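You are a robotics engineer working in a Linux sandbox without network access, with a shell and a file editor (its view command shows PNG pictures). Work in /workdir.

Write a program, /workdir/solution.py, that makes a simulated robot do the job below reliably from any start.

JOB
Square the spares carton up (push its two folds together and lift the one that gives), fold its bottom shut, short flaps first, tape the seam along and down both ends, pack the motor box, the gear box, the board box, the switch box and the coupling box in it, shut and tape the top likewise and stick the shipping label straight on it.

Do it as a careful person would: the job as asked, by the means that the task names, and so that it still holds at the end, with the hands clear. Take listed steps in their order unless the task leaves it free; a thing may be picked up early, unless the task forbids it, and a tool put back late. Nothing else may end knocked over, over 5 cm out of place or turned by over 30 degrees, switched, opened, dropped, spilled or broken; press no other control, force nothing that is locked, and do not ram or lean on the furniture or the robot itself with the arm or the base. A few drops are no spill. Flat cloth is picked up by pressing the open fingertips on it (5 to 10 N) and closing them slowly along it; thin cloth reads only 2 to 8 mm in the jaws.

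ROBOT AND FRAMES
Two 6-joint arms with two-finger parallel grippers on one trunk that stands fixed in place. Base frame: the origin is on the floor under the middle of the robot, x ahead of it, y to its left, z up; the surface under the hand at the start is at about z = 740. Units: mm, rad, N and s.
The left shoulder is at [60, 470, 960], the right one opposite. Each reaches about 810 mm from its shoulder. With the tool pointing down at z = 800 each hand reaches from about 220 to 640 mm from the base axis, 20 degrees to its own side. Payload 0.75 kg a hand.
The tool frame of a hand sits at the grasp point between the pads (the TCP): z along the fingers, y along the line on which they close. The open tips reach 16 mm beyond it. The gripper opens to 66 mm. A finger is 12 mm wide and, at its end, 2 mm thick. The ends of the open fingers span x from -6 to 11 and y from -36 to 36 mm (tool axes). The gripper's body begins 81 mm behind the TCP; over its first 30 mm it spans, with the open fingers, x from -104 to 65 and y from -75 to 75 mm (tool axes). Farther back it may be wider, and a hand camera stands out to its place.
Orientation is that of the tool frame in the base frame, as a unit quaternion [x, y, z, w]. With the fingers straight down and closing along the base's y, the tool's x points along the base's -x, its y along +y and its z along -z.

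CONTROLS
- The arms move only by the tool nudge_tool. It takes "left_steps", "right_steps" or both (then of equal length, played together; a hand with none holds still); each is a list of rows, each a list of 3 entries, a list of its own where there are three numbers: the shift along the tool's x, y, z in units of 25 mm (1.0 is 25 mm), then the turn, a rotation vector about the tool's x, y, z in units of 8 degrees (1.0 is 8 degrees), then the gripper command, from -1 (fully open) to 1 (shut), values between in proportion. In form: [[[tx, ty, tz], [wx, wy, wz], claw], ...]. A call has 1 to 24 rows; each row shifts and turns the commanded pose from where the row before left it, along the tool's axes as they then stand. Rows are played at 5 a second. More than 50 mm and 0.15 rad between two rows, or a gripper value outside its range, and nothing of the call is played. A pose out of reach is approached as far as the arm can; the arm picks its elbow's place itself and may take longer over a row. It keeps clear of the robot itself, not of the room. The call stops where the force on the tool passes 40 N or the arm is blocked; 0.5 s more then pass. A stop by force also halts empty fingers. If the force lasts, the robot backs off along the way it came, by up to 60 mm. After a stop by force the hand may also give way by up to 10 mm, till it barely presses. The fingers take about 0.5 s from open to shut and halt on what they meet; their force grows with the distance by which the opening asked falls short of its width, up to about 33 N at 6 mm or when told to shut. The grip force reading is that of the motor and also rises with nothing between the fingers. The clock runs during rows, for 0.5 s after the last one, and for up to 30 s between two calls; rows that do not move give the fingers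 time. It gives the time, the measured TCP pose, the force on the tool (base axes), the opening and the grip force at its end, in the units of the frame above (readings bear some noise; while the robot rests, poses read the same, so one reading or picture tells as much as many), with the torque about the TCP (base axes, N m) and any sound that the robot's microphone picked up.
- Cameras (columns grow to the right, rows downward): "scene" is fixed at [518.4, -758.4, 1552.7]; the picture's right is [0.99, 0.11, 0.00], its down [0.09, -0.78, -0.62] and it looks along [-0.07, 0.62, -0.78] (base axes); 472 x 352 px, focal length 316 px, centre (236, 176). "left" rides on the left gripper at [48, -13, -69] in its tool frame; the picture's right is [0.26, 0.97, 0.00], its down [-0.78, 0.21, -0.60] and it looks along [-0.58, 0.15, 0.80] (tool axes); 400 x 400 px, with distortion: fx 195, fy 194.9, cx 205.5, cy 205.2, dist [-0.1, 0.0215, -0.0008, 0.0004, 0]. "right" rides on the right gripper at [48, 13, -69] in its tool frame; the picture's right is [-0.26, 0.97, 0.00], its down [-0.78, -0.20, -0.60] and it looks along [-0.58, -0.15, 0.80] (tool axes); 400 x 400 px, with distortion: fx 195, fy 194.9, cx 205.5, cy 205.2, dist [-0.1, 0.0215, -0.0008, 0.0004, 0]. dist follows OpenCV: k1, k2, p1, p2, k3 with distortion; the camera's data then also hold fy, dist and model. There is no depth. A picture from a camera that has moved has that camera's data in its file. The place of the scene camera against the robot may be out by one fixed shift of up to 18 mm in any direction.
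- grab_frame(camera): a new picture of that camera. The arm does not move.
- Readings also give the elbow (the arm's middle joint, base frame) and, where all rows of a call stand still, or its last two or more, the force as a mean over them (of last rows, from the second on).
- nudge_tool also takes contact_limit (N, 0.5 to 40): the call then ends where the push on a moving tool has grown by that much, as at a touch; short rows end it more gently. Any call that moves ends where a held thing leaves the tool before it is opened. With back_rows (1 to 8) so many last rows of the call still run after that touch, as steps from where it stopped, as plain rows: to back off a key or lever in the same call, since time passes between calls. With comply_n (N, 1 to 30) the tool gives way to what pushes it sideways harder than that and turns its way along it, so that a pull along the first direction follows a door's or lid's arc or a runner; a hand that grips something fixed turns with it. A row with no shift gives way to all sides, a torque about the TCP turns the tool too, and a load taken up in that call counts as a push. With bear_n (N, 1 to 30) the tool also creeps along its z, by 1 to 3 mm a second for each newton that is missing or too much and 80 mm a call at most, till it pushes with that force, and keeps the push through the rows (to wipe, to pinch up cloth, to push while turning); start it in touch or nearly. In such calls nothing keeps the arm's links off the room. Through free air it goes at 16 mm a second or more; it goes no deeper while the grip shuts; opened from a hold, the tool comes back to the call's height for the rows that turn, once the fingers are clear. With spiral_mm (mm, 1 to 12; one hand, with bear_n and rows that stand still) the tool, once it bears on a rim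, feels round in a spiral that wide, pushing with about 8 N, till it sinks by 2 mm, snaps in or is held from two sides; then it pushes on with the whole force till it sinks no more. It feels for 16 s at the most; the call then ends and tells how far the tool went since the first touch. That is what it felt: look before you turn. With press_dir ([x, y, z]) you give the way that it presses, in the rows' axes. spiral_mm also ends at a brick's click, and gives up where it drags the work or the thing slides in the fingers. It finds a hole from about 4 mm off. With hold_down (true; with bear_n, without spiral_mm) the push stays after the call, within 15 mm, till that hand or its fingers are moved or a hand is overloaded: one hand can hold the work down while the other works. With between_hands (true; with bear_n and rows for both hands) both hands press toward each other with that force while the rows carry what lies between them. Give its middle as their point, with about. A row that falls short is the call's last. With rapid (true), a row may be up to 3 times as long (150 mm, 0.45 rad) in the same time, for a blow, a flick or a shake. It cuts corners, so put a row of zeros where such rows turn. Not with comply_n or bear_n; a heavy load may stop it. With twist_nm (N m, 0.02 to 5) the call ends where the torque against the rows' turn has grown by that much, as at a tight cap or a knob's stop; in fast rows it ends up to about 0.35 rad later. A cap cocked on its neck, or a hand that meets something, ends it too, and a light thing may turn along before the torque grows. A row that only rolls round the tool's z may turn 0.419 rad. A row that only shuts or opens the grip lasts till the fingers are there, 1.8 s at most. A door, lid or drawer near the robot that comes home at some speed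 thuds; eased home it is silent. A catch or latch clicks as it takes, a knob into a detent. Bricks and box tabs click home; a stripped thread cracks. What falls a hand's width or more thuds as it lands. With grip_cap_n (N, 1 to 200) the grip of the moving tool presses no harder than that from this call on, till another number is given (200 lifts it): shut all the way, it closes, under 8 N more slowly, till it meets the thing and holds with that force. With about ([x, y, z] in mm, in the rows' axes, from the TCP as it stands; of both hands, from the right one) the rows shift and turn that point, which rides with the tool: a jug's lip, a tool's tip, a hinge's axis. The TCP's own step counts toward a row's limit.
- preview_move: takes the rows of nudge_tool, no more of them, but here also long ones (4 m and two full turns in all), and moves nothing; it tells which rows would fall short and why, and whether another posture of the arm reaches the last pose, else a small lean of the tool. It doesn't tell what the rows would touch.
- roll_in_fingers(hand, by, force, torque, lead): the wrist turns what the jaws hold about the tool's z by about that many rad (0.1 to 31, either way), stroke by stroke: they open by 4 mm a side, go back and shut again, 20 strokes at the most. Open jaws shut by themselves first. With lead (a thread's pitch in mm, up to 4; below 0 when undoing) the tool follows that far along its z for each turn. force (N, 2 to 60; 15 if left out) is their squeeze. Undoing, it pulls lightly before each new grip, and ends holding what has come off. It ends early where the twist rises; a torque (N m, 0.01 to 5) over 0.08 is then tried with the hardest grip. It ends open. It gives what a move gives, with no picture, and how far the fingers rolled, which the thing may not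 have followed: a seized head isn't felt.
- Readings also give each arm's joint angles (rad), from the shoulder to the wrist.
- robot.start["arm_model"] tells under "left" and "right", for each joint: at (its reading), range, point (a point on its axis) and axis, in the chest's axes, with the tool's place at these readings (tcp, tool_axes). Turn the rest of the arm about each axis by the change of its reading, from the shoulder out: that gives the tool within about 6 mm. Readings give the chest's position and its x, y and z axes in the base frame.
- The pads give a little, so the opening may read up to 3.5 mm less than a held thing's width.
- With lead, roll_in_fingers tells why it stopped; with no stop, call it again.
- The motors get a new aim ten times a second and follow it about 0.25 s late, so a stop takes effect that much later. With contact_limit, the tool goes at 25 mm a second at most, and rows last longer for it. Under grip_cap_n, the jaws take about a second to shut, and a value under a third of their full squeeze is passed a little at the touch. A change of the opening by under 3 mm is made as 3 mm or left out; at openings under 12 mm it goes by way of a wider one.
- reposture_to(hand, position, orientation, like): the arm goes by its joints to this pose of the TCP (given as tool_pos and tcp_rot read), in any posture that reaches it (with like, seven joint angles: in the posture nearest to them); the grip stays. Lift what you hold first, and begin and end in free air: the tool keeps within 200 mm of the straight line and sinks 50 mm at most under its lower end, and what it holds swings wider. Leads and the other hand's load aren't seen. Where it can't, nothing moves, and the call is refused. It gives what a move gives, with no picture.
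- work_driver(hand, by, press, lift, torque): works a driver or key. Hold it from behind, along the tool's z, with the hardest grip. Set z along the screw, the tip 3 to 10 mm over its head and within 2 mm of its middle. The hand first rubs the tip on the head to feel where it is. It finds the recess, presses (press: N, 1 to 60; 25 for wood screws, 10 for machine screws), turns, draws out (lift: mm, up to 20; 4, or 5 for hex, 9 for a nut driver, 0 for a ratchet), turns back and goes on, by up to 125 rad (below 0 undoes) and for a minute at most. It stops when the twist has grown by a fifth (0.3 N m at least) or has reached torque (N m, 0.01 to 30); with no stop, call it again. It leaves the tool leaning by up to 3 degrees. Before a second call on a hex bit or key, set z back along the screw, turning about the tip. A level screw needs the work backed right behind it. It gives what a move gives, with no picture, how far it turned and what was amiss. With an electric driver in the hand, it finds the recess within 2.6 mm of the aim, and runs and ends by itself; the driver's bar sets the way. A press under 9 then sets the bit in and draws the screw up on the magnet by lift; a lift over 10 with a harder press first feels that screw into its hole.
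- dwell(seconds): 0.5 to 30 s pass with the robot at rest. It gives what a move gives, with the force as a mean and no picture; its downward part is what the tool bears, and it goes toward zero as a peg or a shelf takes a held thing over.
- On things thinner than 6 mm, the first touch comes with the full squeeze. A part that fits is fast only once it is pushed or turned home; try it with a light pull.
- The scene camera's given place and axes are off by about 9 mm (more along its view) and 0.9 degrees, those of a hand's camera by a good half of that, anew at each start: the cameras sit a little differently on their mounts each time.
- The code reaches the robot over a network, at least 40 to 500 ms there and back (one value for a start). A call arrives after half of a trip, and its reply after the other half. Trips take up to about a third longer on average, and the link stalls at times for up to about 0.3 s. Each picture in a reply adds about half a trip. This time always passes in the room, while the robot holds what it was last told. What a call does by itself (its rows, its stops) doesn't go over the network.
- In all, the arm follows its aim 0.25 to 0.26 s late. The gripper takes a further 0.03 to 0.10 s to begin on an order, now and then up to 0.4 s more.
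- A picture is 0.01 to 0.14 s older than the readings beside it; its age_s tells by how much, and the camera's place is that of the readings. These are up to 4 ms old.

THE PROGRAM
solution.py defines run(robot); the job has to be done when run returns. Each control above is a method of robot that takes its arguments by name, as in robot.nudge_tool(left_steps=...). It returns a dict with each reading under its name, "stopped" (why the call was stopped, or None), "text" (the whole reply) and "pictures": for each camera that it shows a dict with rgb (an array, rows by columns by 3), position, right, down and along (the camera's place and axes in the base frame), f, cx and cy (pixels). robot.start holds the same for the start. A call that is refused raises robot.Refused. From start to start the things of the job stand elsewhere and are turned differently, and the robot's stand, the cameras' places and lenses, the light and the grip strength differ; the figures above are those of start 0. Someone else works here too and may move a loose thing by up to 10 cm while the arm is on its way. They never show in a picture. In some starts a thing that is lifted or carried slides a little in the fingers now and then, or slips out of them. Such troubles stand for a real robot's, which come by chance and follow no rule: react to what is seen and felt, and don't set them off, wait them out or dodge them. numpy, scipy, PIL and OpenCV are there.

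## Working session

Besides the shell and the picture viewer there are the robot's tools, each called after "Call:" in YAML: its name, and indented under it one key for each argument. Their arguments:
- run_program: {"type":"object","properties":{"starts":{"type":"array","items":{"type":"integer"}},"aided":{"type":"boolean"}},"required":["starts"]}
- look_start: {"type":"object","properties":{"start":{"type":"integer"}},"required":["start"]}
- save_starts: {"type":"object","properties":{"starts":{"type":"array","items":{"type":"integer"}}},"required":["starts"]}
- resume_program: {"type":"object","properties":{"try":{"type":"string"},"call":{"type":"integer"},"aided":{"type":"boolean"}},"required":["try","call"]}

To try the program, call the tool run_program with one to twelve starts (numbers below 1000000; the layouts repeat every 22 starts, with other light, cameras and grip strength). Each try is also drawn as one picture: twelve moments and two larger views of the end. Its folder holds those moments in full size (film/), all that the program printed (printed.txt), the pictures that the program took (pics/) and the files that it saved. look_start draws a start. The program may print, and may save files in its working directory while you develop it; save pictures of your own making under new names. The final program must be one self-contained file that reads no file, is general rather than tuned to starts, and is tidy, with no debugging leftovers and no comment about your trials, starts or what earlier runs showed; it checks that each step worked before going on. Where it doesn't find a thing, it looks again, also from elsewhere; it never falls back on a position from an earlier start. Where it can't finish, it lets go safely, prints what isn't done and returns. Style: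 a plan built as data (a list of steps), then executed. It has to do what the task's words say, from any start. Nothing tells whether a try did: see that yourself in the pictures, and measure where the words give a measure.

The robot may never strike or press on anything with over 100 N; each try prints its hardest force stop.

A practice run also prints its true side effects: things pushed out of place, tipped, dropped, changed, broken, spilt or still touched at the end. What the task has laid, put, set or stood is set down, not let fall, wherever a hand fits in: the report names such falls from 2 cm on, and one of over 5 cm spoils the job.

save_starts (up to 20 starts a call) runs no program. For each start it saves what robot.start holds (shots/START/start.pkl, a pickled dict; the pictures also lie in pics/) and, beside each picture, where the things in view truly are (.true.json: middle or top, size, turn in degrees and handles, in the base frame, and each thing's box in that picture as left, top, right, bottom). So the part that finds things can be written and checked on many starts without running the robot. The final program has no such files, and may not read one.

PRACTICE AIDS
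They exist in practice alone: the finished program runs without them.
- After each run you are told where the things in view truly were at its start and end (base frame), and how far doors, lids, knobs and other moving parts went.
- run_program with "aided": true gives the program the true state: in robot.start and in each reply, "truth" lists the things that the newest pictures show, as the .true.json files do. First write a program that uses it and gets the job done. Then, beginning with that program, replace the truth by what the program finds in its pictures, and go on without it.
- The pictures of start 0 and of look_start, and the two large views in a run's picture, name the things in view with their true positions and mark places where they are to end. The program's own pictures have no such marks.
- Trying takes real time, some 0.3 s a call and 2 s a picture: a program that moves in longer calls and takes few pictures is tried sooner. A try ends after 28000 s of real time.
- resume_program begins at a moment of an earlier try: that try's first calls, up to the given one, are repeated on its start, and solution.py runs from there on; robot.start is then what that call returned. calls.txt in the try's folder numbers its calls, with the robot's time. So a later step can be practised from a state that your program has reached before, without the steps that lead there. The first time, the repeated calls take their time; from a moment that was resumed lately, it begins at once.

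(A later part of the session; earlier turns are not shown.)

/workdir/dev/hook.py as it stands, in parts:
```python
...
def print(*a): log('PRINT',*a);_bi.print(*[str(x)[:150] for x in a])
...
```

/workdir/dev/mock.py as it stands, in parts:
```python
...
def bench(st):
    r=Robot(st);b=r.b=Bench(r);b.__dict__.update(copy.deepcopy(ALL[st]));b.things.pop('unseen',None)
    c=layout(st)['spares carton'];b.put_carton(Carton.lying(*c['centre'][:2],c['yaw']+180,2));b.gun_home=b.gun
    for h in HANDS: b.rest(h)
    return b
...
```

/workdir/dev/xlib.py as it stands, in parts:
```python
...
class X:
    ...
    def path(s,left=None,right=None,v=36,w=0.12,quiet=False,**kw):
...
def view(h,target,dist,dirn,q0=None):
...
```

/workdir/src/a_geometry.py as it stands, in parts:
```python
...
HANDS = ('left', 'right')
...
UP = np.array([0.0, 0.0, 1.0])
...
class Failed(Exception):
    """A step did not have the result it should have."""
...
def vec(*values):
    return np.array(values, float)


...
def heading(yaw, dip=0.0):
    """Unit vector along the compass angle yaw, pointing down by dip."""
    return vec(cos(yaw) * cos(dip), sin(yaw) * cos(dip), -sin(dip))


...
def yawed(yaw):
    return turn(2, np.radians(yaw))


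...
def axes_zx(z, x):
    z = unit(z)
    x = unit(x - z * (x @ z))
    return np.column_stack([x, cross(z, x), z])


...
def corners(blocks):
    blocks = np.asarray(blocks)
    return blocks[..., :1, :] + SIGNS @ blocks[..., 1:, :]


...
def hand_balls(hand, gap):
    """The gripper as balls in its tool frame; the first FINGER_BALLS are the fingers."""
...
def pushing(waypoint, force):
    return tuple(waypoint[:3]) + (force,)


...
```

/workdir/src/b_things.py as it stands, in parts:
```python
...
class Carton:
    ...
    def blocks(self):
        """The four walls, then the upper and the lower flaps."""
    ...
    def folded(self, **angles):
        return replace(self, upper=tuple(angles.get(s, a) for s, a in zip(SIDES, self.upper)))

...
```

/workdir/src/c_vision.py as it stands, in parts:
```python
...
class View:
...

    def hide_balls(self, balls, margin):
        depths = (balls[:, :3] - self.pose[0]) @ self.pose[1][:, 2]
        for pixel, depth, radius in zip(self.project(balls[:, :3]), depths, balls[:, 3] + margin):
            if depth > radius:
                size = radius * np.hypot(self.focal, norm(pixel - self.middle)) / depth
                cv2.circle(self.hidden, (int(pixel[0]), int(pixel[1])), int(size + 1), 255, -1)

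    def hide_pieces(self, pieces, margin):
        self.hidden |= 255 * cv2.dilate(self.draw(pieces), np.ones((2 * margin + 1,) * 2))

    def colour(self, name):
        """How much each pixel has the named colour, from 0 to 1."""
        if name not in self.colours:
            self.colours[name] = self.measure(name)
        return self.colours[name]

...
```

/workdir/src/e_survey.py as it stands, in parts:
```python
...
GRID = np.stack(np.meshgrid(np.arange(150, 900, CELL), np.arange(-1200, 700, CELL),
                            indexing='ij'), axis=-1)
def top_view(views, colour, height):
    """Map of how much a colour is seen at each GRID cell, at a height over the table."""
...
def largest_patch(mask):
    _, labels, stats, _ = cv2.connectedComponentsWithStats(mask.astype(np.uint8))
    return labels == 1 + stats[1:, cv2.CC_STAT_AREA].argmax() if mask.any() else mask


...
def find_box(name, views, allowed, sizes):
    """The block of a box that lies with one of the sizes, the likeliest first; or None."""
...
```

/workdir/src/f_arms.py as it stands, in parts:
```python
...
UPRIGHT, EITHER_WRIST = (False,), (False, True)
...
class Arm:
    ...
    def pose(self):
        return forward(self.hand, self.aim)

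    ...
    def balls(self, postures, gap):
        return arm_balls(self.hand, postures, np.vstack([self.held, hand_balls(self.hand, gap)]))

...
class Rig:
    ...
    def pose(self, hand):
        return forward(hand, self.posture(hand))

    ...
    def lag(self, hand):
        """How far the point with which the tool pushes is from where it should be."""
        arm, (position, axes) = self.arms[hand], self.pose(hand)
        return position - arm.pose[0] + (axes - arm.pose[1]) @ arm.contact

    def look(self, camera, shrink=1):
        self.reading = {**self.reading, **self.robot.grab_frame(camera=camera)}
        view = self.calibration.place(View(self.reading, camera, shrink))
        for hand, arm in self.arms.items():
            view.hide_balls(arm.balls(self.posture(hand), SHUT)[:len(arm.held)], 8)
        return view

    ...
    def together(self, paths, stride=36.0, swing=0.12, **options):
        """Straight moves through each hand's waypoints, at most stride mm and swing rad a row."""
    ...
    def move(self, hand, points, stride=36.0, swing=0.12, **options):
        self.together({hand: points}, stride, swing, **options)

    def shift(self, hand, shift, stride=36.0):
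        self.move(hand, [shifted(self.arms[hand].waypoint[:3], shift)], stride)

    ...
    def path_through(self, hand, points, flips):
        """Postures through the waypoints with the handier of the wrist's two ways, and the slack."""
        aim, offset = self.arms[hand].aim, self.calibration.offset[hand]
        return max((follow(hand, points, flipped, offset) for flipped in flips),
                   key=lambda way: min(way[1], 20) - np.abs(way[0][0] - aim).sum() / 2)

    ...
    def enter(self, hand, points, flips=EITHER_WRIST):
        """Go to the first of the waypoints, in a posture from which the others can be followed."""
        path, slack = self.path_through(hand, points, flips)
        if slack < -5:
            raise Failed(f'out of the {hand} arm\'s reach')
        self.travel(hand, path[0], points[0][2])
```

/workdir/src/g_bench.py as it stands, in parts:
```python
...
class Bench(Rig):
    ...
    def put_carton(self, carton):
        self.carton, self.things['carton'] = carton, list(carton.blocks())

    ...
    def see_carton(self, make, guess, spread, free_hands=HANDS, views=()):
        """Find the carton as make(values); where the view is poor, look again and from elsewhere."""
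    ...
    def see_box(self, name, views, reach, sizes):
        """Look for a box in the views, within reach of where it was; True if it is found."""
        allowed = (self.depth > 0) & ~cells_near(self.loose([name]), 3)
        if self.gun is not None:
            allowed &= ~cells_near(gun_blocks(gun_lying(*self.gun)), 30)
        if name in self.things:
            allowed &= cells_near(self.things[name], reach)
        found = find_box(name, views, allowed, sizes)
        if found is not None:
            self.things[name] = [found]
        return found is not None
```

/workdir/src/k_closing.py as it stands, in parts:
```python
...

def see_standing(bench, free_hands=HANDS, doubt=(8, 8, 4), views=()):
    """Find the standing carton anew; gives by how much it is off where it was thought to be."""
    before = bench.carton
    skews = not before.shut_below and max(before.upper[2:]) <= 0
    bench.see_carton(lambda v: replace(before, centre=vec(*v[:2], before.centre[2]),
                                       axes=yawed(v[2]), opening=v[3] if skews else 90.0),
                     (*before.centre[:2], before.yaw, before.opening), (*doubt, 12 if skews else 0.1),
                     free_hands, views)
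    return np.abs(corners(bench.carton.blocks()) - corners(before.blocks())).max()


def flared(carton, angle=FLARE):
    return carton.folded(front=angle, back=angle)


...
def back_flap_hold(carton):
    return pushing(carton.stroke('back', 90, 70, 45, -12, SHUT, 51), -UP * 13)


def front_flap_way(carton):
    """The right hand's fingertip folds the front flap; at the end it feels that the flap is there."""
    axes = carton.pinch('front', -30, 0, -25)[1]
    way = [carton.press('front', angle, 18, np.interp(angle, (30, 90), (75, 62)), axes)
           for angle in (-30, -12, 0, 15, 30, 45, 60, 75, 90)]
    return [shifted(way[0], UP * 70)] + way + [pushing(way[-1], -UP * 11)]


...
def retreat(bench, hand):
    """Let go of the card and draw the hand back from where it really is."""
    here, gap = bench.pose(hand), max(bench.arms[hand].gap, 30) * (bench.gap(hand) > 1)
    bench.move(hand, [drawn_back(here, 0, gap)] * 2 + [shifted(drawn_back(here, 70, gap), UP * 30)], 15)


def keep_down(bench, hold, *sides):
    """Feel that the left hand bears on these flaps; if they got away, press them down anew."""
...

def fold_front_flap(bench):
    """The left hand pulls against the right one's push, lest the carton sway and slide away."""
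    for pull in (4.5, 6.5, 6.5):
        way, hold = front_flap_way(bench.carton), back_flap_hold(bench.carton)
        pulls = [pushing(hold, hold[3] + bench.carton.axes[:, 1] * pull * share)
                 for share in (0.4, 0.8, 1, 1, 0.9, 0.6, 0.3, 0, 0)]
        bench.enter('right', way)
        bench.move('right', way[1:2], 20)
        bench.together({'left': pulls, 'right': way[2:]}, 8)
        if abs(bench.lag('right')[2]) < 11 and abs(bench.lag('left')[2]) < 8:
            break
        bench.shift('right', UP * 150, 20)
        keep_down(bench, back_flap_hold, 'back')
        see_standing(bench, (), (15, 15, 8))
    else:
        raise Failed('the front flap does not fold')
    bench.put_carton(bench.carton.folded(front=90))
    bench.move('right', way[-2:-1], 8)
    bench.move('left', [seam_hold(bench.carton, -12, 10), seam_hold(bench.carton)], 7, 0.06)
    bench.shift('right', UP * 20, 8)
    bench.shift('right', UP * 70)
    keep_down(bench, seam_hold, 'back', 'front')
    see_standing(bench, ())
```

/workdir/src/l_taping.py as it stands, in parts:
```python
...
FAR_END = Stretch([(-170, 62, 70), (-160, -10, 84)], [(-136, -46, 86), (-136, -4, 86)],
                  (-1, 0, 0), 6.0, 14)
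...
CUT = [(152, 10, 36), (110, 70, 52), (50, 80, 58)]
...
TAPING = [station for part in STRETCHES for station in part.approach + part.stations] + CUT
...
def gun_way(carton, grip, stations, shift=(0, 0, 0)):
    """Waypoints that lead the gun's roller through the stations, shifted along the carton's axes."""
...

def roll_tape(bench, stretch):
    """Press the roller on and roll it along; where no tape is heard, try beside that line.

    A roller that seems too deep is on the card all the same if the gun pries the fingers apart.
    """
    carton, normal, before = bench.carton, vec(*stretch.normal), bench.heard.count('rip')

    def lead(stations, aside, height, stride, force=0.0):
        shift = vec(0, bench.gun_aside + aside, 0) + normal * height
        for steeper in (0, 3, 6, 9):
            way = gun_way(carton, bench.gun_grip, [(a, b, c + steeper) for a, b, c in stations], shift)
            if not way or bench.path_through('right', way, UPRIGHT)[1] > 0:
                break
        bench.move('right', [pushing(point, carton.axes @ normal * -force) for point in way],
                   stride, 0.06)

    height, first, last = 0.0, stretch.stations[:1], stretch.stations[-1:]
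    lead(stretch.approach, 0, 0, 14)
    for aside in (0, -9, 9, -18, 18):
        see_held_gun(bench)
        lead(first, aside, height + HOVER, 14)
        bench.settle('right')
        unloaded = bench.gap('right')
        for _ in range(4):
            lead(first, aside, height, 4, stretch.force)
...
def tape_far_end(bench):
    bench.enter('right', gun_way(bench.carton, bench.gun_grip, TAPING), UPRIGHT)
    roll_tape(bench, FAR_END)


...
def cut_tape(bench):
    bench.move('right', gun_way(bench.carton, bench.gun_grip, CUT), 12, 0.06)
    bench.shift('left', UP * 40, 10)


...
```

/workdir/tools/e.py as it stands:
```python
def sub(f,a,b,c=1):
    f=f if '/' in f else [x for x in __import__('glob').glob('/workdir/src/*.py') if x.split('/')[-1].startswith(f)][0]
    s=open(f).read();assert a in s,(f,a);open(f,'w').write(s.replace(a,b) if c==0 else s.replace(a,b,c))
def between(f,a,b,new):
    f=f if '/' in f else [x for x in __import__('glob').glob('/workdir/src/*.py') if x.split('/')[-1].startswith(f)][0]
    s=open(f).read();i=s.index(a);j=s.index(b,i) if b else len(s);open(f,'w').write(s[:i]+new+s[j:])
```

```bash
cd /workdir; python - <<'E'
import sys;sys.path.insert(0,'tools')
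from e import *
between('k_','def see_standing','def flared','''def see_standing(bench, free_hands=HANDS, doubt=(8, 8, 4), views=(), loose=None):
    """Find the standing carton anew; gives by how much it is off where it was thought to be.

    An open tube may be skewed; loose names a flap whose angle is not known.
    """
    before = bench.carton
    skews = not before.shut_below and max(before.upper[2:]) <= 0 and not loose

    def make(values):
        carton = replace(before, centre=vec(*values[:2], before.centre[2]), axes=yawed(values[2]),
                         opening=values[3] if skews else 90.0)
        return carton.folded(**{loose: values[3]}) if loose else carton

    angle, spread = (25, 20) if loose else (before.opening, 12 if skews else 0.1)
    bench.see_carton(make, (*before.centre[:2], before.yaw, angle), (*doubt, spread), free_hands, views)
    return np.abs(corners(bench.carton.blocks()) - corners(before.blocks())).max()


''')
sub('k_',"np.interp(angle, (30, 90), (75, 62))","np.interp(angle, (15, 60, 90), (71, 60, 56))")
between('k_','def fold_front_flap','    bench.put_carton(bench.carton.folded(front=90))','''def push_front_flap(bench, pull):
    """The left hand pulls against the right one's push, lest the carton sway and slide away."""
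    way, hold = front_flap_way(bench.carton), back_flap_hold(bench.carton)
    pulls = [pushing(hold, hold[3] + bench.carton.axes[:, 1] * pull * share)
             for share in (0.4, 0.8, 1, 1, 0.9, 0.6, 0.3, 0, 0)]
    bench.enter('right', way)
    bench.move('right', way[1:2], 20)
    try:
        bench.together({'left': pulls, 'right': way[2:]}, 8)
    except Failed as trouble:
        print(f'trouble with the front flap: {trouble}')
        return False
    return abs(bench.lag('right')[2]) < 11 and abs(bench.lag('left')[2]) < 8


def fold_front_flap(bench):
    for pull in (4.5, 3.0, 6.5, 4.5):
        if push_front_flap(bench, pull):
            break
        bench.move('left', [back_flap_hold(bench.carton)], 6)
        retreat(bench, 'right')
        bench.shift('right', UP * 60, 20)
        bench.put_carton(bench.carton.folded(front=25))
        keep_down(bench, back_flap_hold, 'back')
        see_standing(bench, ('right',), (15, 15, 8), loose='front')
        bench.move('left', [back_flap_hold(bench.carton)], 6)
    else:
        raise Failed('the front flap does not fold')
''')
sub('k_',"    bench.move('right', way[-2:-1], 8)\n    bench.move('left', [seam","    bench.move('right', front_flap_way(bench.carton)[-2:-1], 8)\n    bench.move('left', [seam")
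# B
between('l_','def roll_tape','    height, first, last','''def reachable_gun_way(bench, stations, shift=(0, 0, 0)):
    """The gun's way through the stations, made steeper where the arm is too short for it."""
    for steeper in range(0, 16, 3):
        way = gun_way(bench.carton, bench.gun_grip, [(a, b, c + steeper) for a, b, c in stations], shift)
        if not way or bench.path_through('right', way, UPRIGHT)[1] > 0:
            break
    return way


def roll_tape(bench, stretch):
    """Press the roller on and roll it along; where no tape is heard, try beside that line.

    A roller that seems too deep is on the card all the same if the gun pries the fingers apart.
    """
    carton, normal, before = bench.carton, vec(*stretch.normal), bench.heard.count('rip')

    def lead(stations, aside, height, stride, force=0.0):
        way = reachable_gun_way(bench, stations, vec(0, bench.gun_aside + aside, 0) + normal * height)
        bench.move('right', [pushing(point, carton.axes @ normal * -force) for point in way],
                   stride, 0.06)

''')
sub('l_',"gun_way(bench.carton, bench.gun_grip, TAPING), UPRIGHT)","reachable_gun_way(bench, FAR_END.approach), UPRIGHT)",0)
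sub('l_',"gun_way(bench.carton, bench.gun_grip, CUT), 12","reachable_gun_way(bench, CUT), 12")
E
grep -n TAPING src/*.py; cat src/d_calibration.py src/e_survey.py src/h_prepare.py
```

```text
src/l_taping.py:35:TAPING = [station for part in STRETCHES for station in part.approach + part.stations] + CUT
src/y_site.py:8:    yield 'right', gun_way(carton, GUN_CARRIED, TAPING), ('table', 'gun')


# ------------------------------------------------------------- calibration

JOINT_DOUBT = np.radians([1.2, 0.6, 0.6, 3.5, 2.0, 2.0])
MOUNT_DOUBT = vec(4, 4, 10, 0.008, 0.008, 0.008)
SCENE_DOUBT = vec(12, 12, 25, 0.014, 0.014, 0.014)
FLAT_OPENING = 2.0


def fingers(gap):
    """Each finger's tapered end as eight corners in the tool frame."""
    s = FINGER_SHAPE
    ends = ((TIP, s[0:2], s[2:4]), (-48, s[4:6], s[6:8]))
    return [np.array([(x, side * (gap / 2 + y), z) for z, xs, ys in ends for x in xs for y in ys])
            for side in (-1, 1)]


def nudged(pose, change):
    """A pose shifted and turned in its own axes by six numbers."""
    return compose(pose, (change[:3], spin(change[3:])))


def flat_carton(values):
    return corners(Carton.lying(*values, FLAT_OPENING).blocks())


def find_camera(sight, pieces, spread, reaches):
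    """The camera's pose from the outline of a thing whose place is taken as known."""
    start = sight.view.pose

    def shape(change):
        shift, axes = compose(start, invert(nudged(start, change)))
        return [shift + piece @ axes.T for piece in pieces]

    match = fit(shape, np.zeros(6), spread, [sight], reaches)
    return nudged(start, match.values), match


def pose_gauge(pose, match, slop):
    """Function that gives a pose's weighted distance from a measured one."""
    scatter = np.linalg.inv(match.information + np.diag(vec(1, 1, 1, 1e5, 1e5, 1e5) / 1e6))
    weights = np.linalg.cholesky(np.linalg.inv(scatter + np.diag(slop ** 2))).T
    back = invert(pose)

    def gauge(other):
        shift, axes = compose(back, other)
        return weights @ np.r_[shift, cv2.Rodrigues(axes)[0][:, 0]]
    return gauge


class Calibration:
    """The errors of the joint readings and of the cameras' places."""

    def __init__(self, start):
        told = {name: View(start, name).pose for name in start['pictures']}
        self.told = {hand: compose(invert(forward(hand, joints(start, hand))), told[hand])
                     for hand in HANDS}
        self.told['scene'] = told['scene']
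        self.adopt(np.zeros(30))

    def adopt(self, z):
        self.z = z
        self.offset = {hand: z[6 * i:6 * i + 6] * JOINT_DOUBT for i, hand in enumerate(HANDS)}
        self.mount = {hand: nudged(self.told[hand], z[12 + 6 * i:18 + 6 * i] * MOUNT_DOUBT)
                      for i, hand in enumerate(HANDS)}
        self.scene = nudged(self.told['scene'], z[24:30] * SCENE_DOUBT)

    def camera(self, view):
        """The true pose of the camera that took a view."""
        if view.camera == 'scene':
            return self.scene
        hand = view.camera
        return compose(forward(hand, view.joints[hand] + self.offset[hand]), self.mount[hand])

    def place(self, view):
        """Give a view its camera's pose, and hide the arms in it."""
        view.pose, view.hidden, view.colours = self.camera(view), view.border.copy(), {}
        doubt = 1 if self.z.any() else 3
        for hand in HANDS:
            q, gap = view.joints[hand] + self.offset[hand], view.gaps[hand]
            if hand == view.camera:
                position, axes = forward(hand, q)
                pieces = [np.vstack([finger, finger[4:] - UP * 14]) for finger in fingers(gap)]
                view.hide_pieces([position + piece @ axes.T for piece in pieces], 5 * doubt)
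            else:
                view.hide_balls(arm_balls(hand, q, hand_balls(hand, gap)), 5 * doubt)
        return view

    def finger_gauge(self, hand, views):
        """The hand camera's mount, from the fingers: they alone are colourless in every view."""
        chroma = np.max([np.linalg.norm(np.diff(view.rgb), axis=2) for view in views], axis=0)
        merged = copy.copy(views[0])
        merged.rgb = np.dstack([np.minimum(chroma, 90), 0 * chroma, 0 * chroma])
        merged.pose, merged.hidden = self.told[hand], merged.border
        beyond = ramp(chroma, 14, 28)
        pose, match = find_camera(Sight(merged, 1 - beyond, beyond), fingers(merged.gaps[hand]),
                                  MOUNT_DOUBT, (28, 14, 7, 4, 2))
        if not match.good(0.3, 60):
            raise Failed(f'the {hand} camera does not see its fingers')
        return pose_gauge(pose, match, vec(0.3, 0.3, 0.3, 0.004, 0.004, 0.004))

    def solve(self, views, flat):
        """Fit all errors to views of the flat carton; gives the carton's x, y and yaw."""
        mounts = {hand: self.finger_gauge(hand, [view for view in views if view.camera == hand])
                  for hand in HANDS}
        for reaches in ((36, 18, 9, 4, 3), (10, 5, 3, 2), (4, 2)):
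            gauges = []
            for view in views:
                view.pose = self.camera(view)
                pose, match = find_camera(Sight.of(view, 'card'), flat_carton(flat),
                                          vec(25, 25, 25, 0.08, 0.08, 0.08), reaches)
                slop = vec(1, 1, 1, 0.002, 0.002, 0.002) * (0.1 if view.camera == 'scene' else 1)
                if match.good(0.4, 40):
                    gauges.append((view, pose_gauge(pose, match, slop)))
            assumed = vec(*flat[:2], 0), yawed(flat[2])

            def errors(z):
                self.adopt(z[:30])
                x, y, yaw = flat + z[30:]
                back = compose(assumed, invert((vec(x, y, 0), yawed(yaw))))
                seen = [gauge(compose(back, self.camera(view))) for view, gauge in gauges]
                seen += [mounts[hand](self.mount[hand]) for hand in HANDS]
                return np.concatenate([e / (1 + e @ e / 30) ** 0.25 for e in seen]
                                      + [z[:30], z[30:] / 30])

            z = least_squares(errors, np.r_[self.z, 0, 0, 0], method='lm', xtol=1e-3, ftol=1e-4).x
            self.adopt(z[:30])
            flat = flat + z[30:]
        used = [view.camera for view, _ in gauges]
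        if min(used.count(hand) for hand in HANDS) < 3 or 'scene' not in used:
            raise Failed('too few clear views of the flat carton')
        return flat


# ------------------------------------------------------------------ survey

CELL = 5.0
GRID = np.stack(np.meshgrid(np.arange(150, 900, CELL), np.arange(-1200, 700, CELL),
                            indexing='ij'), axis=-1)


def top_view(views, colour, height):
    """Map of how much a colour is seen at each GRID cell, at a height over the table."""
    total, weight = np.zeros(GRID.shape[:2]), np.full(GRID.shape[:2], 0.02)
    for view in views:
        rays = vec(*GRID[0, 0], TABLE + height) - view.pose[0]
        lens = np.array([[view.focal, 0, view.middle[0]], [0, view.focal, view.middle[1]],
                         [0, 0, 1]])
        warp = lens @ view.pose[1].T @ np.column_stack([(0, CELL, 0), (CELL, 0, 0), rays])
        shown, seen = (cv2.warpPerspective(image.astype(np.float32), warp, GRID.shape[1::-1],
                                           flags=cv2.INTER_LINEAR | cv2.WARP_INVERSE_MAP)
                       for image in (view.hidden == 0, view.colour(colour)))
        x, y = GRID[:, :1, 0] - view.pose[0][0], GRID[:1, :, 1] - view.pose[0][1]
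        distance = np.sqrt(x * x + y * y + rays[2] ** 2)
        ahead = view.pose[1][0, 2] * x + view.pose[1][1, 2] * y + view.pose[1][2, 2] * rays[2] > 0
        trust = np.maximum(-rays[2] / distance - 0.25, 0) * 500 / distance * (shown > 0.99) * ahead
        total += trust * seen
        weight += trust
    return total / weight


def smooth(chart, width):
    return cv2.GaussianBlur(chart, (0, 0), width / CELL / 3)


def peak(chart):
    index = np.unravel_index(chart.argmax(), chart.shape)
    return GRID[index], chart[index]


def cells_near(blocks, distance):
    """Mask of the cells within a distance of the blocks' footprints."""
    mask = np.ones(GRID.shape[:2], np.uint8)
    for points in corners(blocks):
        cells = np.rint((points[:, :2] - GRID[0, 0]) / CELL).astype(np.int32)
        cv2.fillConvexPoly(mask, cv2.convexHull(cells[:, ::-1].copy()), 0)
    return cv2.distanceTransform(mask, cv2.DIST_L2, 5) * CELL <= distance


def cell_value(chart, points):
    index = (np.asarray(points)[..., :2] - GRID[0, 0]) / CELL
    return map_coordinates(chart, np.moveaxis(np.atleast_2d(index), -1, 0), float, 1)


def largest_patch(mask):
    _, labels, stats, _ = cv2.connectedComponentsWithStats(mask.astype(np.uint8))
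    return labels == 1 + stats[1:, cv2.CC_STAT_AREA].argmax() if mask.any() else mask


def table_depth(bare):
    """How far each cell lies inside the table's edge (below 0: outside it)."""
    patch = cv2.morphologyEx((bare > 0.55).astype(np.uint8), cv2.MORPH_OPEN, np.ones((8, 8)))
    if patch.sum() * CELL ** 2 < 1e5:
        raise Failed('the table is not in view')
    top = np.zeros(patch.shape, np.uint8)
    cv2.fillConvexPoly(top, cv2.convexHull(cv2.findNonZero(patch)), 1)
    return (cv2.distanceTransform(top, cv2.DIST_L2, 5)
            - cv2.distanceTransform(1 - top, cv2.DIST_L2, 5)) * CELL


def best_views(views, point, count):
    """The views that show a point unhidden, from nearest and from most steeply above."""
    def merit(view):
        ray = view.pose[0] - point
        around = view.project(point + 35 * np.array([heading(a) for a in range(0, 360, 45)]))
        shown = (view.sample(view.hidden, around, 1) == 0).mean()
        return shown ** 3 * view.focal * ray[2] / (ray @ ray)
    return [view for view in sorted(views, key=merit, reverse=True)[:count] if merit(view) > 0.03]


def find_flat_carton(views):
    patch = largest_patch((top_view(views, 'card', 10) > 0.5) & (GRID[..., 0] < 720))
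    if patch.sum() * CELL ** 2 < 2e4:
        raise Failed('no flat carton in view')
    guess = np.r_[GRID[patch].mean(0) + (0, WIDTH / 2), 90]
    match = locate(flat_carton, guess, (45, 45, 18), [Sight.of(view, 'card') for view in views])
    if not match.good(0.4, 40):
        raise Failed('the flat carton does not show clearly')
    return match.values


def find_gun(views, allowed):
    """The lying tape gun's x, y and yaw, or None."""
    red = top_view(views, 'red', 50) * allowed
    ring = smooth(top_view(views, 'tape', 50), 130)
    hub, strength = peak(smooth(red, 60) * ring)
    views = best_views(views, vec(*hub, TABLE + 50), 2)
    if strength < 0.03 or not views:
        return None
    yaw = max(range(0, 360, 5), key=lambda a: cell_value(
        red, [hub - heading(a + 10)[:2] * r for r in range(80, 190, 10)]).sum())
    guess = np.r_[hub - (yawed(yaw) @ ROLL)[:2], yaw]
    return locate_in_any(lambda v: gun_red_parts(gun_lying(*v)), guess, (10, 10, 6),
                         [Sight.of(view, 'red') for view in views], 0.5, 30)


def find_label(views, allowed):
    """The label's x, y and yaw on its feeder, or None."""
    dark = top_view(views, 'dark', 65) * allowed
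    centre, strength = peak(smooth(top_view(views, 'white', FEEDER_SIZE[2]) * allowed, 70)
                            * smooth(dark, 150))
    views = best_views(views, vec(*centre, TABLE + FEEDER_SIZE[2]), 2)
    if strength < 0.03 or not views:
        return None
    return locate_in_any(lambda v: [corners(label_block(*v))], np.r_[centre, 0], (12, 12, 20),
                         [Sight.of(view, 'white') for view in views], 0.5, 22)


def find_leaflet(views, bare, depth):
    """A block round the leaflet that stands at the back of the table, in a list."""
    white = (smooth(top_view(views, 'white', 0), 90) > 0.3) & (bare < 0.15)
    white &= (GRID[..., 0] > 550) & (depth > 100).any(0)
    patch = largest_patch(cv2.morphologyEx(white.astype(np.uint8), cv2.MORPH_OPEN, np.ones((9, 9))))
    if patch.sum() * CELL ** 2 < 1.5e4:
        return []
    centre, size, angle = cv2.minAreaRect(GRID[patch].astype(np.float32))
    return [box_block(size + (270,), *centre, angle)]


def box_sight(view, colour):
    other = np.max([view.colour(name) for name in ('table', 'card', 'blue', 'yellow', 'green', 'red')
                    if name != colour], axis=0)
    inside = np.maximum(view.colour(colour), view.colour('pale') * (1 - other))
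    inside = cv2.morphologyEx(inside, cv2.MORPH_CLOSE, np.ones((5, 5)))
    return Sight(view, inside, 1 - inside)


def find_box(name, views, allowed, sizes):
    """The block of a box that lies with one of the sizes, the likeliest first; or None."""
    colour, height = BOXES[name][0], sizes[0][2]
    chart = top_view(views, colour, height * 0.8)
    chart = smooth(chart * allowed, 40) - 0.7 * smooth(chart, 150)
    chart *= ramp(smooth(top_view(views, 'table', height / 2), 25), 0.7, 0.1)
    chart *= ramp(smooth(top_view(views, 'table', 0), 200), 0, 0.35)
    for _ in range(5):
        centre, strength = peak(chart)
        near = best_views(views, vec(*centre, TABLE + height), 2)
        if strength < 0.12 or not near:
            return None
        sights, found = [box_sight(view, colour) for view in near], []
        for size in sizes:
            match = locate(lambda v: [corners(box_block(size, *v))], np.r_[centre, 0, TABLE],
                           (9, 9, 60, 2), sights)
            if abs(match.values[3] - TABLE) < 14 and (match.good(0.55, 18) or match.good(0.4, 55)):
                merit = match.agreeing / match.total - abs(match.values[3] - TABLE) / 60
                found.append((merit + 0.15 * (size is sizes[0]), box_block(size, *match.values[:3])))
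        if found:
            return max(found, key=lambda f: f[0])[1]
        chart[np.linalg.norm(GRID - centre, axis=2) < 45] = 0
    return None


# ------------------------------------------------------ steps: preparation

def varied_postures(bench, hand, target, count):
    """Postures that all show the target to the hand's camera, yet differ in every joint."""
    toward, choices = bearing(SHOULDER[hand] - target), []
    for attempt in range(3000):
        if len(choices) > 80:
            break
        yaw, dip, distance, roll = bench.random.uniform((-75, 35, 290, -2.2),
                                                        (75, 80, 480 + attempt / 10, 2.2))
        point = looking(hand, target + heading(toward + yaw, -dip) * distance, target, roll)
        path, slack = bench.path_through(hand, [point], [bench.random.random() < 0.4])
        if slack > 30 and bench.room(hand, path, OPEN).min() > 35:
            choices.append(path[0])
    if not choices:
        raise Failed(f'the {hand} camera cannot get near the carton')
    chosen = [bench.arms[hand].aim]
    for _ in range(count):
        def merit(q):
            differences = np.abs(np.array(chosen) - q) * vec(2, 1, 1, 1, 1.5, 0.8)
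            novelty = np.linalg.norm(differences[1:], axis=1).min(initial=1.8)
            return novelty - 0.5 * np.abs(q - chosen[-1]).max()
        chosen.append(max(choices, key=merit))
    return chosen[1:]


def calibrate(bench):
    """Learn the errors of the joints and cameras from several views of the flat carton."""
    for hand in HANDS:
        bench.rest(hand)
    try:
        flat = find_flat_carton([bench.look('scene')])
    except Failed:
        flat = find_flat_carton([bench.peek(vec(450, -330, TABLE), 350), bench.look('scene')])
        bench.rest('right')
    bench.put_carton(Carton.lying(*flat, FLAT_OPENING))
    views = []
    for hand in HANDS:
        for q in varied_postures(bench, hand, bench.carton.centre, 5):
            bench.travel(hand, q, OPEN)
            views.append(bench.look(hand))
        bench.rest(hand)
    views.append(bench.look('scene'))
    if norm((find_flat_carton(views[-1:]) - flat) * (1, 1, 3)) > 8:
        raise Failed('the carton was moved meanwhile')
    calibration = copy.copy(bench.calibration)
    flat = calibration.solve(views, flat)
    for hand, arm in bench.arms.items():
        arm.aim = arm.aim + calibration.offset[hand] - bench.calibration.offset[hand]
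    bench.calibration = calibration
    bench.put_carton(Carton.lying(*flat, FLAT_OPENING))


def survey(bench):
    """Find the table's edges, the tape gun, the label and the boxes."""
    y, views = bench.carton.centre[1], [bench.look('scene')]
    targets = {'right': [(450, y - 560), (520, y - 250)], 'left': [(560, y + 250), (480, 170)]}
    for spread in (0, 90):
        for hand, places in targets.items():
            for place in places:
                target = vec(*(place + bench.random.uniform(-spread, spread, 2)), TABLE)
                views.append(bench.peek(target, hand=hand))
            bench.rest(hand)
        missing = take_stock(bench, views)
        if not missing:
            del bench.things['unseen']
            return
    raise Failed('not found: ' + ', '.join(missing))


def take_stock(bench, views):
    """Enter what the views show into the bench; gives the names of what they do not show."""
    for name in ('gun', 'feeder', *BOXES):
        bench.things.pop(name, None)
    bare = top_view(views, 'table', 0)
    bench.depth = table_depth(bare)
    bench.things['leaflet'] = find_leaflet(views, bare, bench.depth)
    gun = find_gun(views, bench.depth > 0)
    if gun is not None:
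        bench.put_gun(gun)
        bench.gun_home = gun
    label = find_label(views, (bench.depth > 10) & ~cells_near(bench.loose(), 0))
    if label is not None:
        bench.put_label(label)
    for name, (_, size) in BOXES.items():
        bench.see_box(name, views, 0, [size])
    clutter = smooth(top_view(views, 'clutter', 0), 30) > 0.5
    bench.clear = (bench.depth > 0) & (~clutter | cells_near(bench.loose(), 45))
    return [name for name in ('gun', 'feeder', *BOXES) if name not in bench.things]
```

```bash
cd /workdir; python - <<'E'
import sys;sys.path.insert(0,'tools')
from e import *
between('c_','    def hide_balls','    def hide_pieces','''    def hide_balls(self, balls, margin):
        eye, (right, _, along) = self.pose[0], self.pose[1].T
        circle, rims = np.array([heading(a) for a in range(0, 360, 20)]), []
        for offset, radius in zip(balls[:, :3] - eye, balls[:, 3] + margin):
            if offset @ along > radius:
                apparent = radius / np.sqrt(1 - radius ** 2 / (offset @ offset))
                rims.append(eye + offset + apparent * circle @ axes_zx(offset, right).T)
        if rims:
            self.hide_pieces(rims, 1)

''')
sub('d_',"hand_balls(hand, gap)), 5 * doubt)","hand_balls(hand, gap)), 2 + 5 * doubt)")
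sub('f_',"[:len(arm.held)], 8)","[:len(arm.held)], 10)")
sub('e_',"""    patch = largest_patch((top_view(views, 'card', 10) > 0.5) & (GRID[..., 0] < 720))
""","""    within_reach = (GRID[..., 0] < 720) & (GRID[..., 1] > -850)
    patch = largest_patch((top_view(views, 'card', 10) > 0.5) & within_reach)
""")
between('g_',"        found = find_box(name, views, allowed, sizes)","        if found is not None:","""        if self.label is not None:
            views = [view.without(self.things['feeder']) for view in views]
        found = find_box(name, views, allowed, sizes)
""")
sub('c_',"    def colour(self, name):","""    def without(self, blocks):
        \"\"\"A copy of the view in which the blocks are hidden, and so what lies behind them.\"\"\"
        other = copy.copy(self)
        other.hidden = self.hidden.copy()
        other.hide_pieces(list(corners(blocks)), 0)
        return other

    def colour(self, name):""")
sub('h_',"'right': [(450, y - 560), (520, y - 250)], 'left': [(560, y + 250), (480, 170)]}","'right': [(450, y - 560), (520, y - 250), (520, y + 120)],\n               'left': [(560, y + 250), (480, 170)]}")
E
cat src/i_boxes.py; cat runs/109_start30/printed.txt | head -20; cat tools/truth.py
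```

```text
# ------------------------------------------------------------ steps: boxes

# The widest side to grip and the cants to try, from the safest kind of grip to the riskiest.
GRIP_STYLES = ((53, (0,)), (53, (10, -10)), (58, (0,)), (63, (0,)))


def loosened(width):
    """The opening that lets a box go; a change by under 3 mm from it to OPEN would be left out."""
    return OPEN if width > 53 else min(width + 13, OPEN - 4)


def size_of(box):
    return 2 * np.linalg.norm(box[1:], axis=1)


def frame_of(box):
    return box[0], box[1:].T * 2 / size_of(box)


def moved(box, shift):
    return np.vstack([box[0] + shift, box[1:]])


def box_grips(size, widest):
    """Tool poses in a box's frame, with the width they grip: upright ones first."""
    leans = (0, 12, -12, 24, -24, 34, -34, 44, -44, 54, -54)
    for lean, side, sign in itertools.product(leans, (1, 0), (1, -1)):
        if size[side] < widest:
            jaws = np.eye(3)[side] * sign
            axes = axes_zy(cross(UP, jaws) * sin(lean) - UP * cos(lean), jaws)
            height = max(size[2] - 20, 5.5 + TIP * cos(lean) + 6 * abs(sin(lean)))
            yield (UP * (height - size[2] / 2), axes), size[side]


def onto(box, grip, gap, rise, cant=0.0):
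    """Waypoints from above a box down to a grip on it; cant tips the jaws' line."""
    position, level = compose(frame_of(box), grip)
    axes = spin(cross(level[:, 1], UP) * np.radians(cant)) @ level
    position = position + UP * abs(cant) * 0.35 - level[:, 1] * (level[:, 1] @ axes[:, 2]) * TIP
    return [(position + UP * rise, axes, gap), (position, axes, gap)]


def grip_ease(bench, hand, name, way):
    return bench.ease(hand, way, bench.ground(), ('arm', name), UPRIGHT)


@dataclass
class Carry:
    """How a box is to be gripped, and where it is to be set down from how high."""
    grip: tuple
    width: float
    cant: float
    place: np.ndarray
    rise: float


def plan_carry(bench, hand, name, places, styles=GRIP_STYLES, rise=60.0, leeway=6.0,
               touched=('table',)):
    """The easiest grip with which the box can go to the first of the places, or None."""
    box, without = bench.things[name][0], ('arm', name)
    for widest, cants in styles:
        grips = [(grip, width, cant) for grip, width in box_grips(size_of(box), widest)
                 for cant in cants
                 if grip_ease(bench, hand, name, onto(box, grip, OPEN, 70, cant)) > 4]
        for (grip, width, cant), place in itertools.product(grips, places):
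            above, down = onto(place, grip, loosened(width), rise)
            sway = cross(down[1][:, 1], UP) * 9
            way = [above, down, shifted(down, sway), shifted(down, -sway)]
            if bench.ease(hand, way, touched, without, UPRIGHT) > leeway:
                return Carry(grip, width, cant, place, rise)
    return None


def search_box(bench, name):
    """Look for a box that is not where it was, from ever more places."""
    last, views, (a, b, c) = bench.things[name][0][0], [], BOXES[name][1]
    ways_up = [(a, b, c), (a, c, b), (b, c, a)]
    for offset in (0, -170, 170, -400, 400, -650):
        target = vec(np.clip(last[0], 380, 560), np.clip(last[1] + offset, -950, 350), TABLE)
        views += [bench.peek(target), bench.look('scene')]
        if any(bench.see_box(name, views, reach, ways_up) for reach in (130, 900)):
            return
    raise Failed(f'the {name} is not to be seen')


def line_up(bench, hand, name, carry, leeway):
    """Look at the box from just above it; gives the waypoints down to it if it has stayed."""
    box = bench.things[name][0]
    if not bench.see_box(name, [bench.look(hand)], 60, [size_of(box)]):
        search_box(bench, name)
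        raise Failed(f'the {name} was not where it had been')
    seen = bench.things[name][0]
    seen[1:3] *= np.sign(seen[1] @ box[1])
    way = onto(seen, carry.grip, OPEN, 62, carry.cant)
    if np.abs(corners(seen) - corners(box)).max() > leeway or grip_ease(bench, hand, name, way) < 1:
        raise Failed(f'the {name} has been moved')
    return way


def take_box(bench, hand, name, carry):
    """Line the hand up with the box, make sure that it lies still, grip it and lift it."""
    arm, way = bench.arms[hand], onto(bench.things[name][0], carry.grip, OPEN, 70, carry.cant)
    bench.make_way(hand, way)
    bench.enter(hand, way, UPRIGHT)
    bench.move(hand, line_up(bench, hand, name, carry, 22)[:1], 9)
    down = line_up(bench, hand, name, carry, 7)[1]
    bench.move(hand, [shifted(down, UP * 42)], 9)
    bench.settle(hand)
    bench.move(hand, [down], 8)
    if norm(bench.lag(hand)) > 8:
        raise Failed(f'the fingers did not get round the {name}')
    bench.grip(hand, SHUT)
    if abs(bench.gap(hand) + 1 - carry.width) > 4.5:
        raise Failed(f'the fingers did not close on the {name}')
    size = size_of(bench.things[name][0])
    middle, axes = invert(carry.grip)
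    ends = np.linspace(-1, 1, 3)[:, None] * axes[:, 0] * (size[0] - size[1]) / 2
    arm.hold(np.insert(middle + ends, 3, np.hypot(*size[1:]) / 2 + 2, axis=1))
    bench.shift(hand, UP * 75, 15)


def check_held(bench, hand, name, carry):
    if abs(bench.gap(hand) + 1 - carry.width) > 5:
        raise Slipped(f'the {name} is gone from the fingers')


def bring_box(bench, hand, name, carry):
    way = onto(carry.place, carry.grip, SHUT, carry.rise)
    bench.make_way(hand, way)
    bench.enter(hand, way, UPRIGHT)
    bench.settle(hand)
    check_held(bench, hand, name, carry)


def set_box_down(bench, hand, name, carry):
    above, down = onto(carry.place, carry.grip, SHUT, carry.rise)
    bench.move(hand, [shifted(down, UP * 16)], 16)
    check_held(bench, hand, name, carry)
    bench.move(hand, [shifted(down, UP * -2.5)], 5)
    bench.grip(hand, loosened(carry.width))
    bench.arms[hand].hold(NOTHING)
    bench.shift(hand, UP * 30, 10)
    bench.shift(hand, UP * (carry.rise - 28), 25)


def carry_box(bench, hand, name, carry, stages=(bring_box, set_box_down)):
    """Take a box through the stages. If it falls, find it again; if a stage fails, put it back."""
    take_box(bench, hand, name, carry)
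    origin, bench.things[name] = bench.things[name][0], []
    try:
        for stage in stages:
            stage(bench, hand, name, carry)
        bench.things[name] = [carry.place]
    except Slipped:
        bench.things[name] = [box_block(size_of(origin), *bench.pose(hand)[0][:2], 0)]
        back_off(bench)
        search_box(bench, name)
        raise
    except Failed:
        try:
            if len(bench.arms[hand].held):
                bench.shift(hand, UP * max(0, carry.place[0, 2] + carry.rise - bench.pose(hand)[0][2]))
                for stage in (bring_box, set_box_down):
                    stage(bench, hand, name, replace(carry, place=origin, rise=70.0))
        finally:
            bench.things[name] = [origin]
        raise


def drag_tracks(bench, name, hands):
    """Tracks for a box, each as its gain, a half edge, a shift and whether it pushes the carton."""
    box, obstacles = bench.things[name][0], bench.loose([name, *bench.ground()]) + [PLATFORM]

    def worth(place):
        within_reach = any(grip_ease(bench, hand, name, onto(place, grip, OPEN, 70)) > 8
                           for hand in hands for grip, _ in box_grips(size_of(place), OPEN - 3))
        return (200 * within_reach + min(room_between([place], obstacles), 50)
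                - min(norm(place[0] - SHOULDER[hand]) for hand in hands) / 2)

    least, at_first = min(room_between([box], obstacles), 10) - 5, worth(box)
    for edge, skew, length in itertools.product([*box[1:3], *-box[1:3]], (0, 20, -20),
                                                (60, 100, 140)):
        shift = yawed(skew) @ unit(edge) * length
        track = [moved(box, shift * share) for share in (0.2, 0.4, 0.6, 0.8, 1)]
        if room_between(track, obstacles) > least and cell_value(bench.depth, track[-1][0])[0] > 55:
            push = np.mean([room_between([place], bench.things['carton']) < 12 for place in track])
            gain = worth(track[-1]) - at_first - abs(skew) / 4 - length * (0.2 + 2 * push)
            yield gain, edge, shift, push > 0


def hooking_ways(hand, box, edge, shift, beyond):
    """Ways for the shut fingers to reach over a box, or onto it, and to drag it along."""
    start = box[0] + box[3] - UP * 12 - edge - unit(edge) * beyond
    end = start + shift + unit(edge) * max(beyond - 8, 0)
    for lean, aside, roll in itertools.product((0, 25, 38, 48), (0, 30, -30), (0, 180, 90, 270)):
        toward = bearing(start - SHOULDER[hand]) + aside
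        axes = axes_zy(heading(toward, 90 - lean), heading(toward + 90)) @ yawed(roll)
        yield [(point - axes[:, 2] * TIP, axes, SHUT)
               for point in (start + UP * 60, start, end, end - unit(edge) * 10 + UP * 60)]


def plan_drag(bench, name, hands):
    """The hand, its way, the box's shift and whether it pushes the carton, for the best drag."""
    drags = [(gain + beyond * 2, edge, shift, pushes, beyond)
             for gain, edge, shift, pushes in drag_tracks(bench, name, hands) if gain > 0
             for beyond in (22, 12, -18)]
    for _, edge, shift, pushes, beyond in sorted(drags, key=lambda drag: -drag[0]):
        for hand in hands:
            for way in hooking_ways(hand, bench.things[name][0], edge, shift, beyond):
                if bench.ease(hand, way, [name, *bench.ground()], flips=UPRIGHT) > 4:
                    return hand, way, shift, pushes
    raise Failed(f'the {name} is out of reach')


def drag_box(bench, name, hands):
    """Drag a box that no grip reaches to a handier place; it may have to push the flat carton."""
    search_box(bench, name)
    hand, way, shift, pushes = plan_drag(bench, name, hands)
    bench.make_way(hand, way)
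    bench.enter(hand, way, UPRIGHT)
    bench.settle(hand)
    bench.move(hand, way[1:], 8)
    bench.things[name] = [moved(bench.things[name][0], shift)]
    search_box(bench, name)
    if pushes:
        see_lying(bench, doubt=(25, 25, 10, 2))


def free_spots(bench, name, room):
    """Bare cells, 15 mm apart, where a box has room and leaves room to take the tape gun."""
    radius = norm(size_of(bench.things[name][0])[:2]) / 2
    free = (bench.depth > radius + 5) & (smooth(bench.clear.astype(np.float32), 60) > 0.9)
    free &= ~cells_near(bench.loose([name]), room) & ~cells_near(bench.things['gun'], radius + 36)
    free &= ~cells_near(bench.things['gun'][:1], radius + 54)
    return GRID[::3, ::3][free[::3, ::3]]


def parking_border(bench):
    return max(bench.gun[1] - 40, -615)


def parking_places(bench, name):
    """Lists of places out of the way, nearest to the right arm first; the roomiest list first."""
    size, shoulder = size_of(bench.things[name][0]), SHOULDER['right'][:2]
    for room, border in (62, bench.gun[1] - 40), (62, parking_border(bench)), (48, parking_border(bench)):
        spots = [spot for spot in free_spots(bench, name, room) if spot[1] < border - 5]
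        spots.sort(key=lambda spot: norm(spot - shoulder))
        yield [box_block(size, *spot, bearing(spot - shoulder) + more)
               for spot in spots[:40] for more in (0, 180, 90, 270)]


def relay_places(bench, name):
    """A list of places between the arms, from which the right hand can take the box on."""
    box = bench.things[name][0]
    spots = [spot for spot in free_spots(bench, name, 68) if norm(spot - box[0, :2]) > 40]
    spots.sort(key=lambda spot: norm(spot - (300, 0)))
    yield [box_block(size_of(box), *spot, bearing(spot - SHOULDER['right'][:2]) + more)
           for spot in spots[:30] for more in (0, 180)]


def parked(bench, name):
    return bench.things[name][0][0, 1] < parking_border(bench)


def plan_parking(bench, names):
    """A hand, one of the boxes and how to carry it on its way to be parked; or None."""
    for style, hand, name in itertools.product(GRIP_STYLES, HANDS[::-1], names):
        for places in (parking_places if hand == 'right' else relay_places)(bench, name):
            carry = plan_carry(bench, hand, name, places, [style])
            if carry:
                return hand, name, carry
    return None


def park_boxes(bench):
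    """Move the boxes beyond the tape gun, by way of the left hand or a drag if need be."""
    for _ in range(3 * len(BOXES)):
        names = sorted((name for name in BOXES if not parked(bench, name)),
                       key=lambda name: norm(bench.things[name][0][0] - SHOULDER['right']))
        if not names:
            return
        plan = plan_parking(bench, names)
        if not plan:
            drag_box(bench, names[0], HANDS[::-1])
            continue
        carry_box(bench, *plan)
        if plan[0] == 'left':
            bench.rest('left')
    raise Failed('the boxes do not get parked')
trouble in "calibrate the arms and cameras": the carton was moved meanwhile
trouble in "calibrate the arms and cameras": the left camera cannot get near the carton
trouble in "calibrate the arms and cameras": no flat carton in view
not done: calibrate the arms and cameras; find the things on the table; clear the boxes off the work place; choose a site for the open tube; square the carton a
import json,os,numpy as np
def layout(L):
    T={}
    for i in range(L%22,200,22):
        if not os.path.exists(f'/workdir/shots/{i}'):continue
        for c in ['scene','right','left']:
            for t in json.load(open(f'/workdir/shots/{i}/pics/000_{c}.true.json'))['things']: T[t['name']]=t
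    if 'spares carton' not in T:
        t=T['spares carton inside'];a=np.radians(t['yaw']);c=np.array(t['top'][:2])+44*np.array([-np.sin(a),np.cos(a)])
        T['spares carton']=dict(centre=[round(c[0]),round(c[1]),742],yaw=t['yaw'],size=[240,101,4])
    return T
```

```bash
cd /workdir; ls dev | head -80; grep -n "MARK" runs/109_start34/log.txt | head -5; grep -n "MARK" runs/109_start25/log.txt | head -4; ls runs/109_start34; sed -n 60,140p dev/hook.py
```

```text
b.py
cl.py
e1.py
e10.py
e11.py
e12.py
e13.py
e14.py
e15.py
e16.py
e17.py
e18.py
e19.py
e2.py
e20.py
e21.py
e22.py
e23.py
e24.py
e25.py
e26.py
e27.py
e28.py
e29.py
e3.py
e30.py
e31.py
e32.py
e33.py
e4.py
e40.py
e5.py
e6.py
e7.py
e8.py
e9.py
geo.py
gunlib.py
hook.py
lib.py
mk.py
mock.py
p
stand.py
starts.json
x1.py
x10.py
x11.py
x12.py
x13.py
x14.py
x15.py
x16.py
x2.py
x3.py
x4.py
x5.py
x6.py
x7.py
x8.py
x9.py
xlib.py
4:MARK 32
11:MARK 96
4:MARK 33
8:MARK 45
124:MARK 208
128:MARK 208
calls.txt
film
film.png
log.txt
moves.pkl
pics
printed.txt
readings.pkl
solution.py
state0032.pkl
state0096.pkl
        _tog0(s,{h:list(w)[i:i+n] for h,w in paths.items()},*a,**k);snap(s)
        for h in paths:
            if h in CAM: s.robot.grab_frame(camera=CAM[h])
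Rig.together=_tog
def snap(s,what='spares',camera='scene'):
    x=s.robot.grab_frame(camera=camera);log(f'    snap {_N[0]}:',_truth(x,what))
_look0=Rig.look
def _look(s,camera,*a):
    v=_look0(s,camera,*a);_truth(s.robot.last);return v
Rig.look=_look
_see0=Bench.see_carton
def _see(s,make,guess,spread,*a,**k):
    try: v=_see0(s,make,guess,spread,*a,**k)
    except Failed: log(f'  #{_N[0]} see FAILED guess',vec(*guess),'| truth',_truth(s.robot.last));raise
    c=s.carton;m,o=c.wall('front')[:2];log(f'  #{_N[0]} see',vec(*guess),'->',v,'front',m+o*2,'| truth',_truth(s.robot.last));return v
Bench.see_carton=_see
_perform0=perform
def perform(bench,step):
    _B[0]=bench;t=_time.process_time();log(f"== {step.purpose} {step.arguments} call {_N[0]} t{bench.reading['time']:.0f}")
    ok=_perform0(bench,step);log(f'   cpu {_time.process_time()-t:.0f} site',bench.site)
    mark(bench);return ok
def mark(bench):
    log('MARK',_N[0]);state={k:v for k,v in bench.__dict__.items() if k not in('robot','reading','arms','calibration','carton')}
    state.update(arms={h:a.__dict__ for h,a in bench.arms.items()},calibration=bench.calibration.__dict__,carton=bench.carton and bench.carton.__dict__,truth=dict(_TRUTH))
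    _pickle.dump(state,open(f'state{_N[0]:04d}.pkl','wb'))
_run0=run
def experiment(start): pass
def run(robot):
    global START
    p=vec(*robot.start['pictures']['scene']['position']) if 'scene' in (robot.start.get('pictures') or {}) else vec(0,0,0)
    START=next((int(s) for s,q in STARTS.items() if norm(p-q)<.01),-1);log('START',START);experiment(START)
    try:
        if RESUME:
            import base64,zlib
            _N[0],state=RESUME[0],_pickle.loads(zlib.decompress(base64.b64decode(RESUME[1])));init0=Bench.__init__
            def init(b,r):
                Rig0=Calibration.__init__;Calibration.__init__=lambda *a:None;init0(b,r);Calibration.__init__=Rig0;state.pop('truth',None)
                b.calibration.__dict__.update(state.pop('calibration'))
                for h,a in state.pop('arms').items(): b.arms[h].__dict__.update(a)
                c=state.pop('carton');b.carton=c and Carton(**c);b.__dict__.update(state);log('resumed; lags',[b.lag(h) for h in HANDS])
            Bench.__init__=init
        _run0(_Proxy(robot))
    except Exception: log(_tb.format_exc());_bi.print(_tb.format_exc()[-600:])
    finally:
        open('log.txt','w').write('\n'.join(_LOG)+'\n');_pickle.dump(_RD,open('readings.pkl','wb'));_pickle.dump(_MOVES,open('moves.pkl','wb'))
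```

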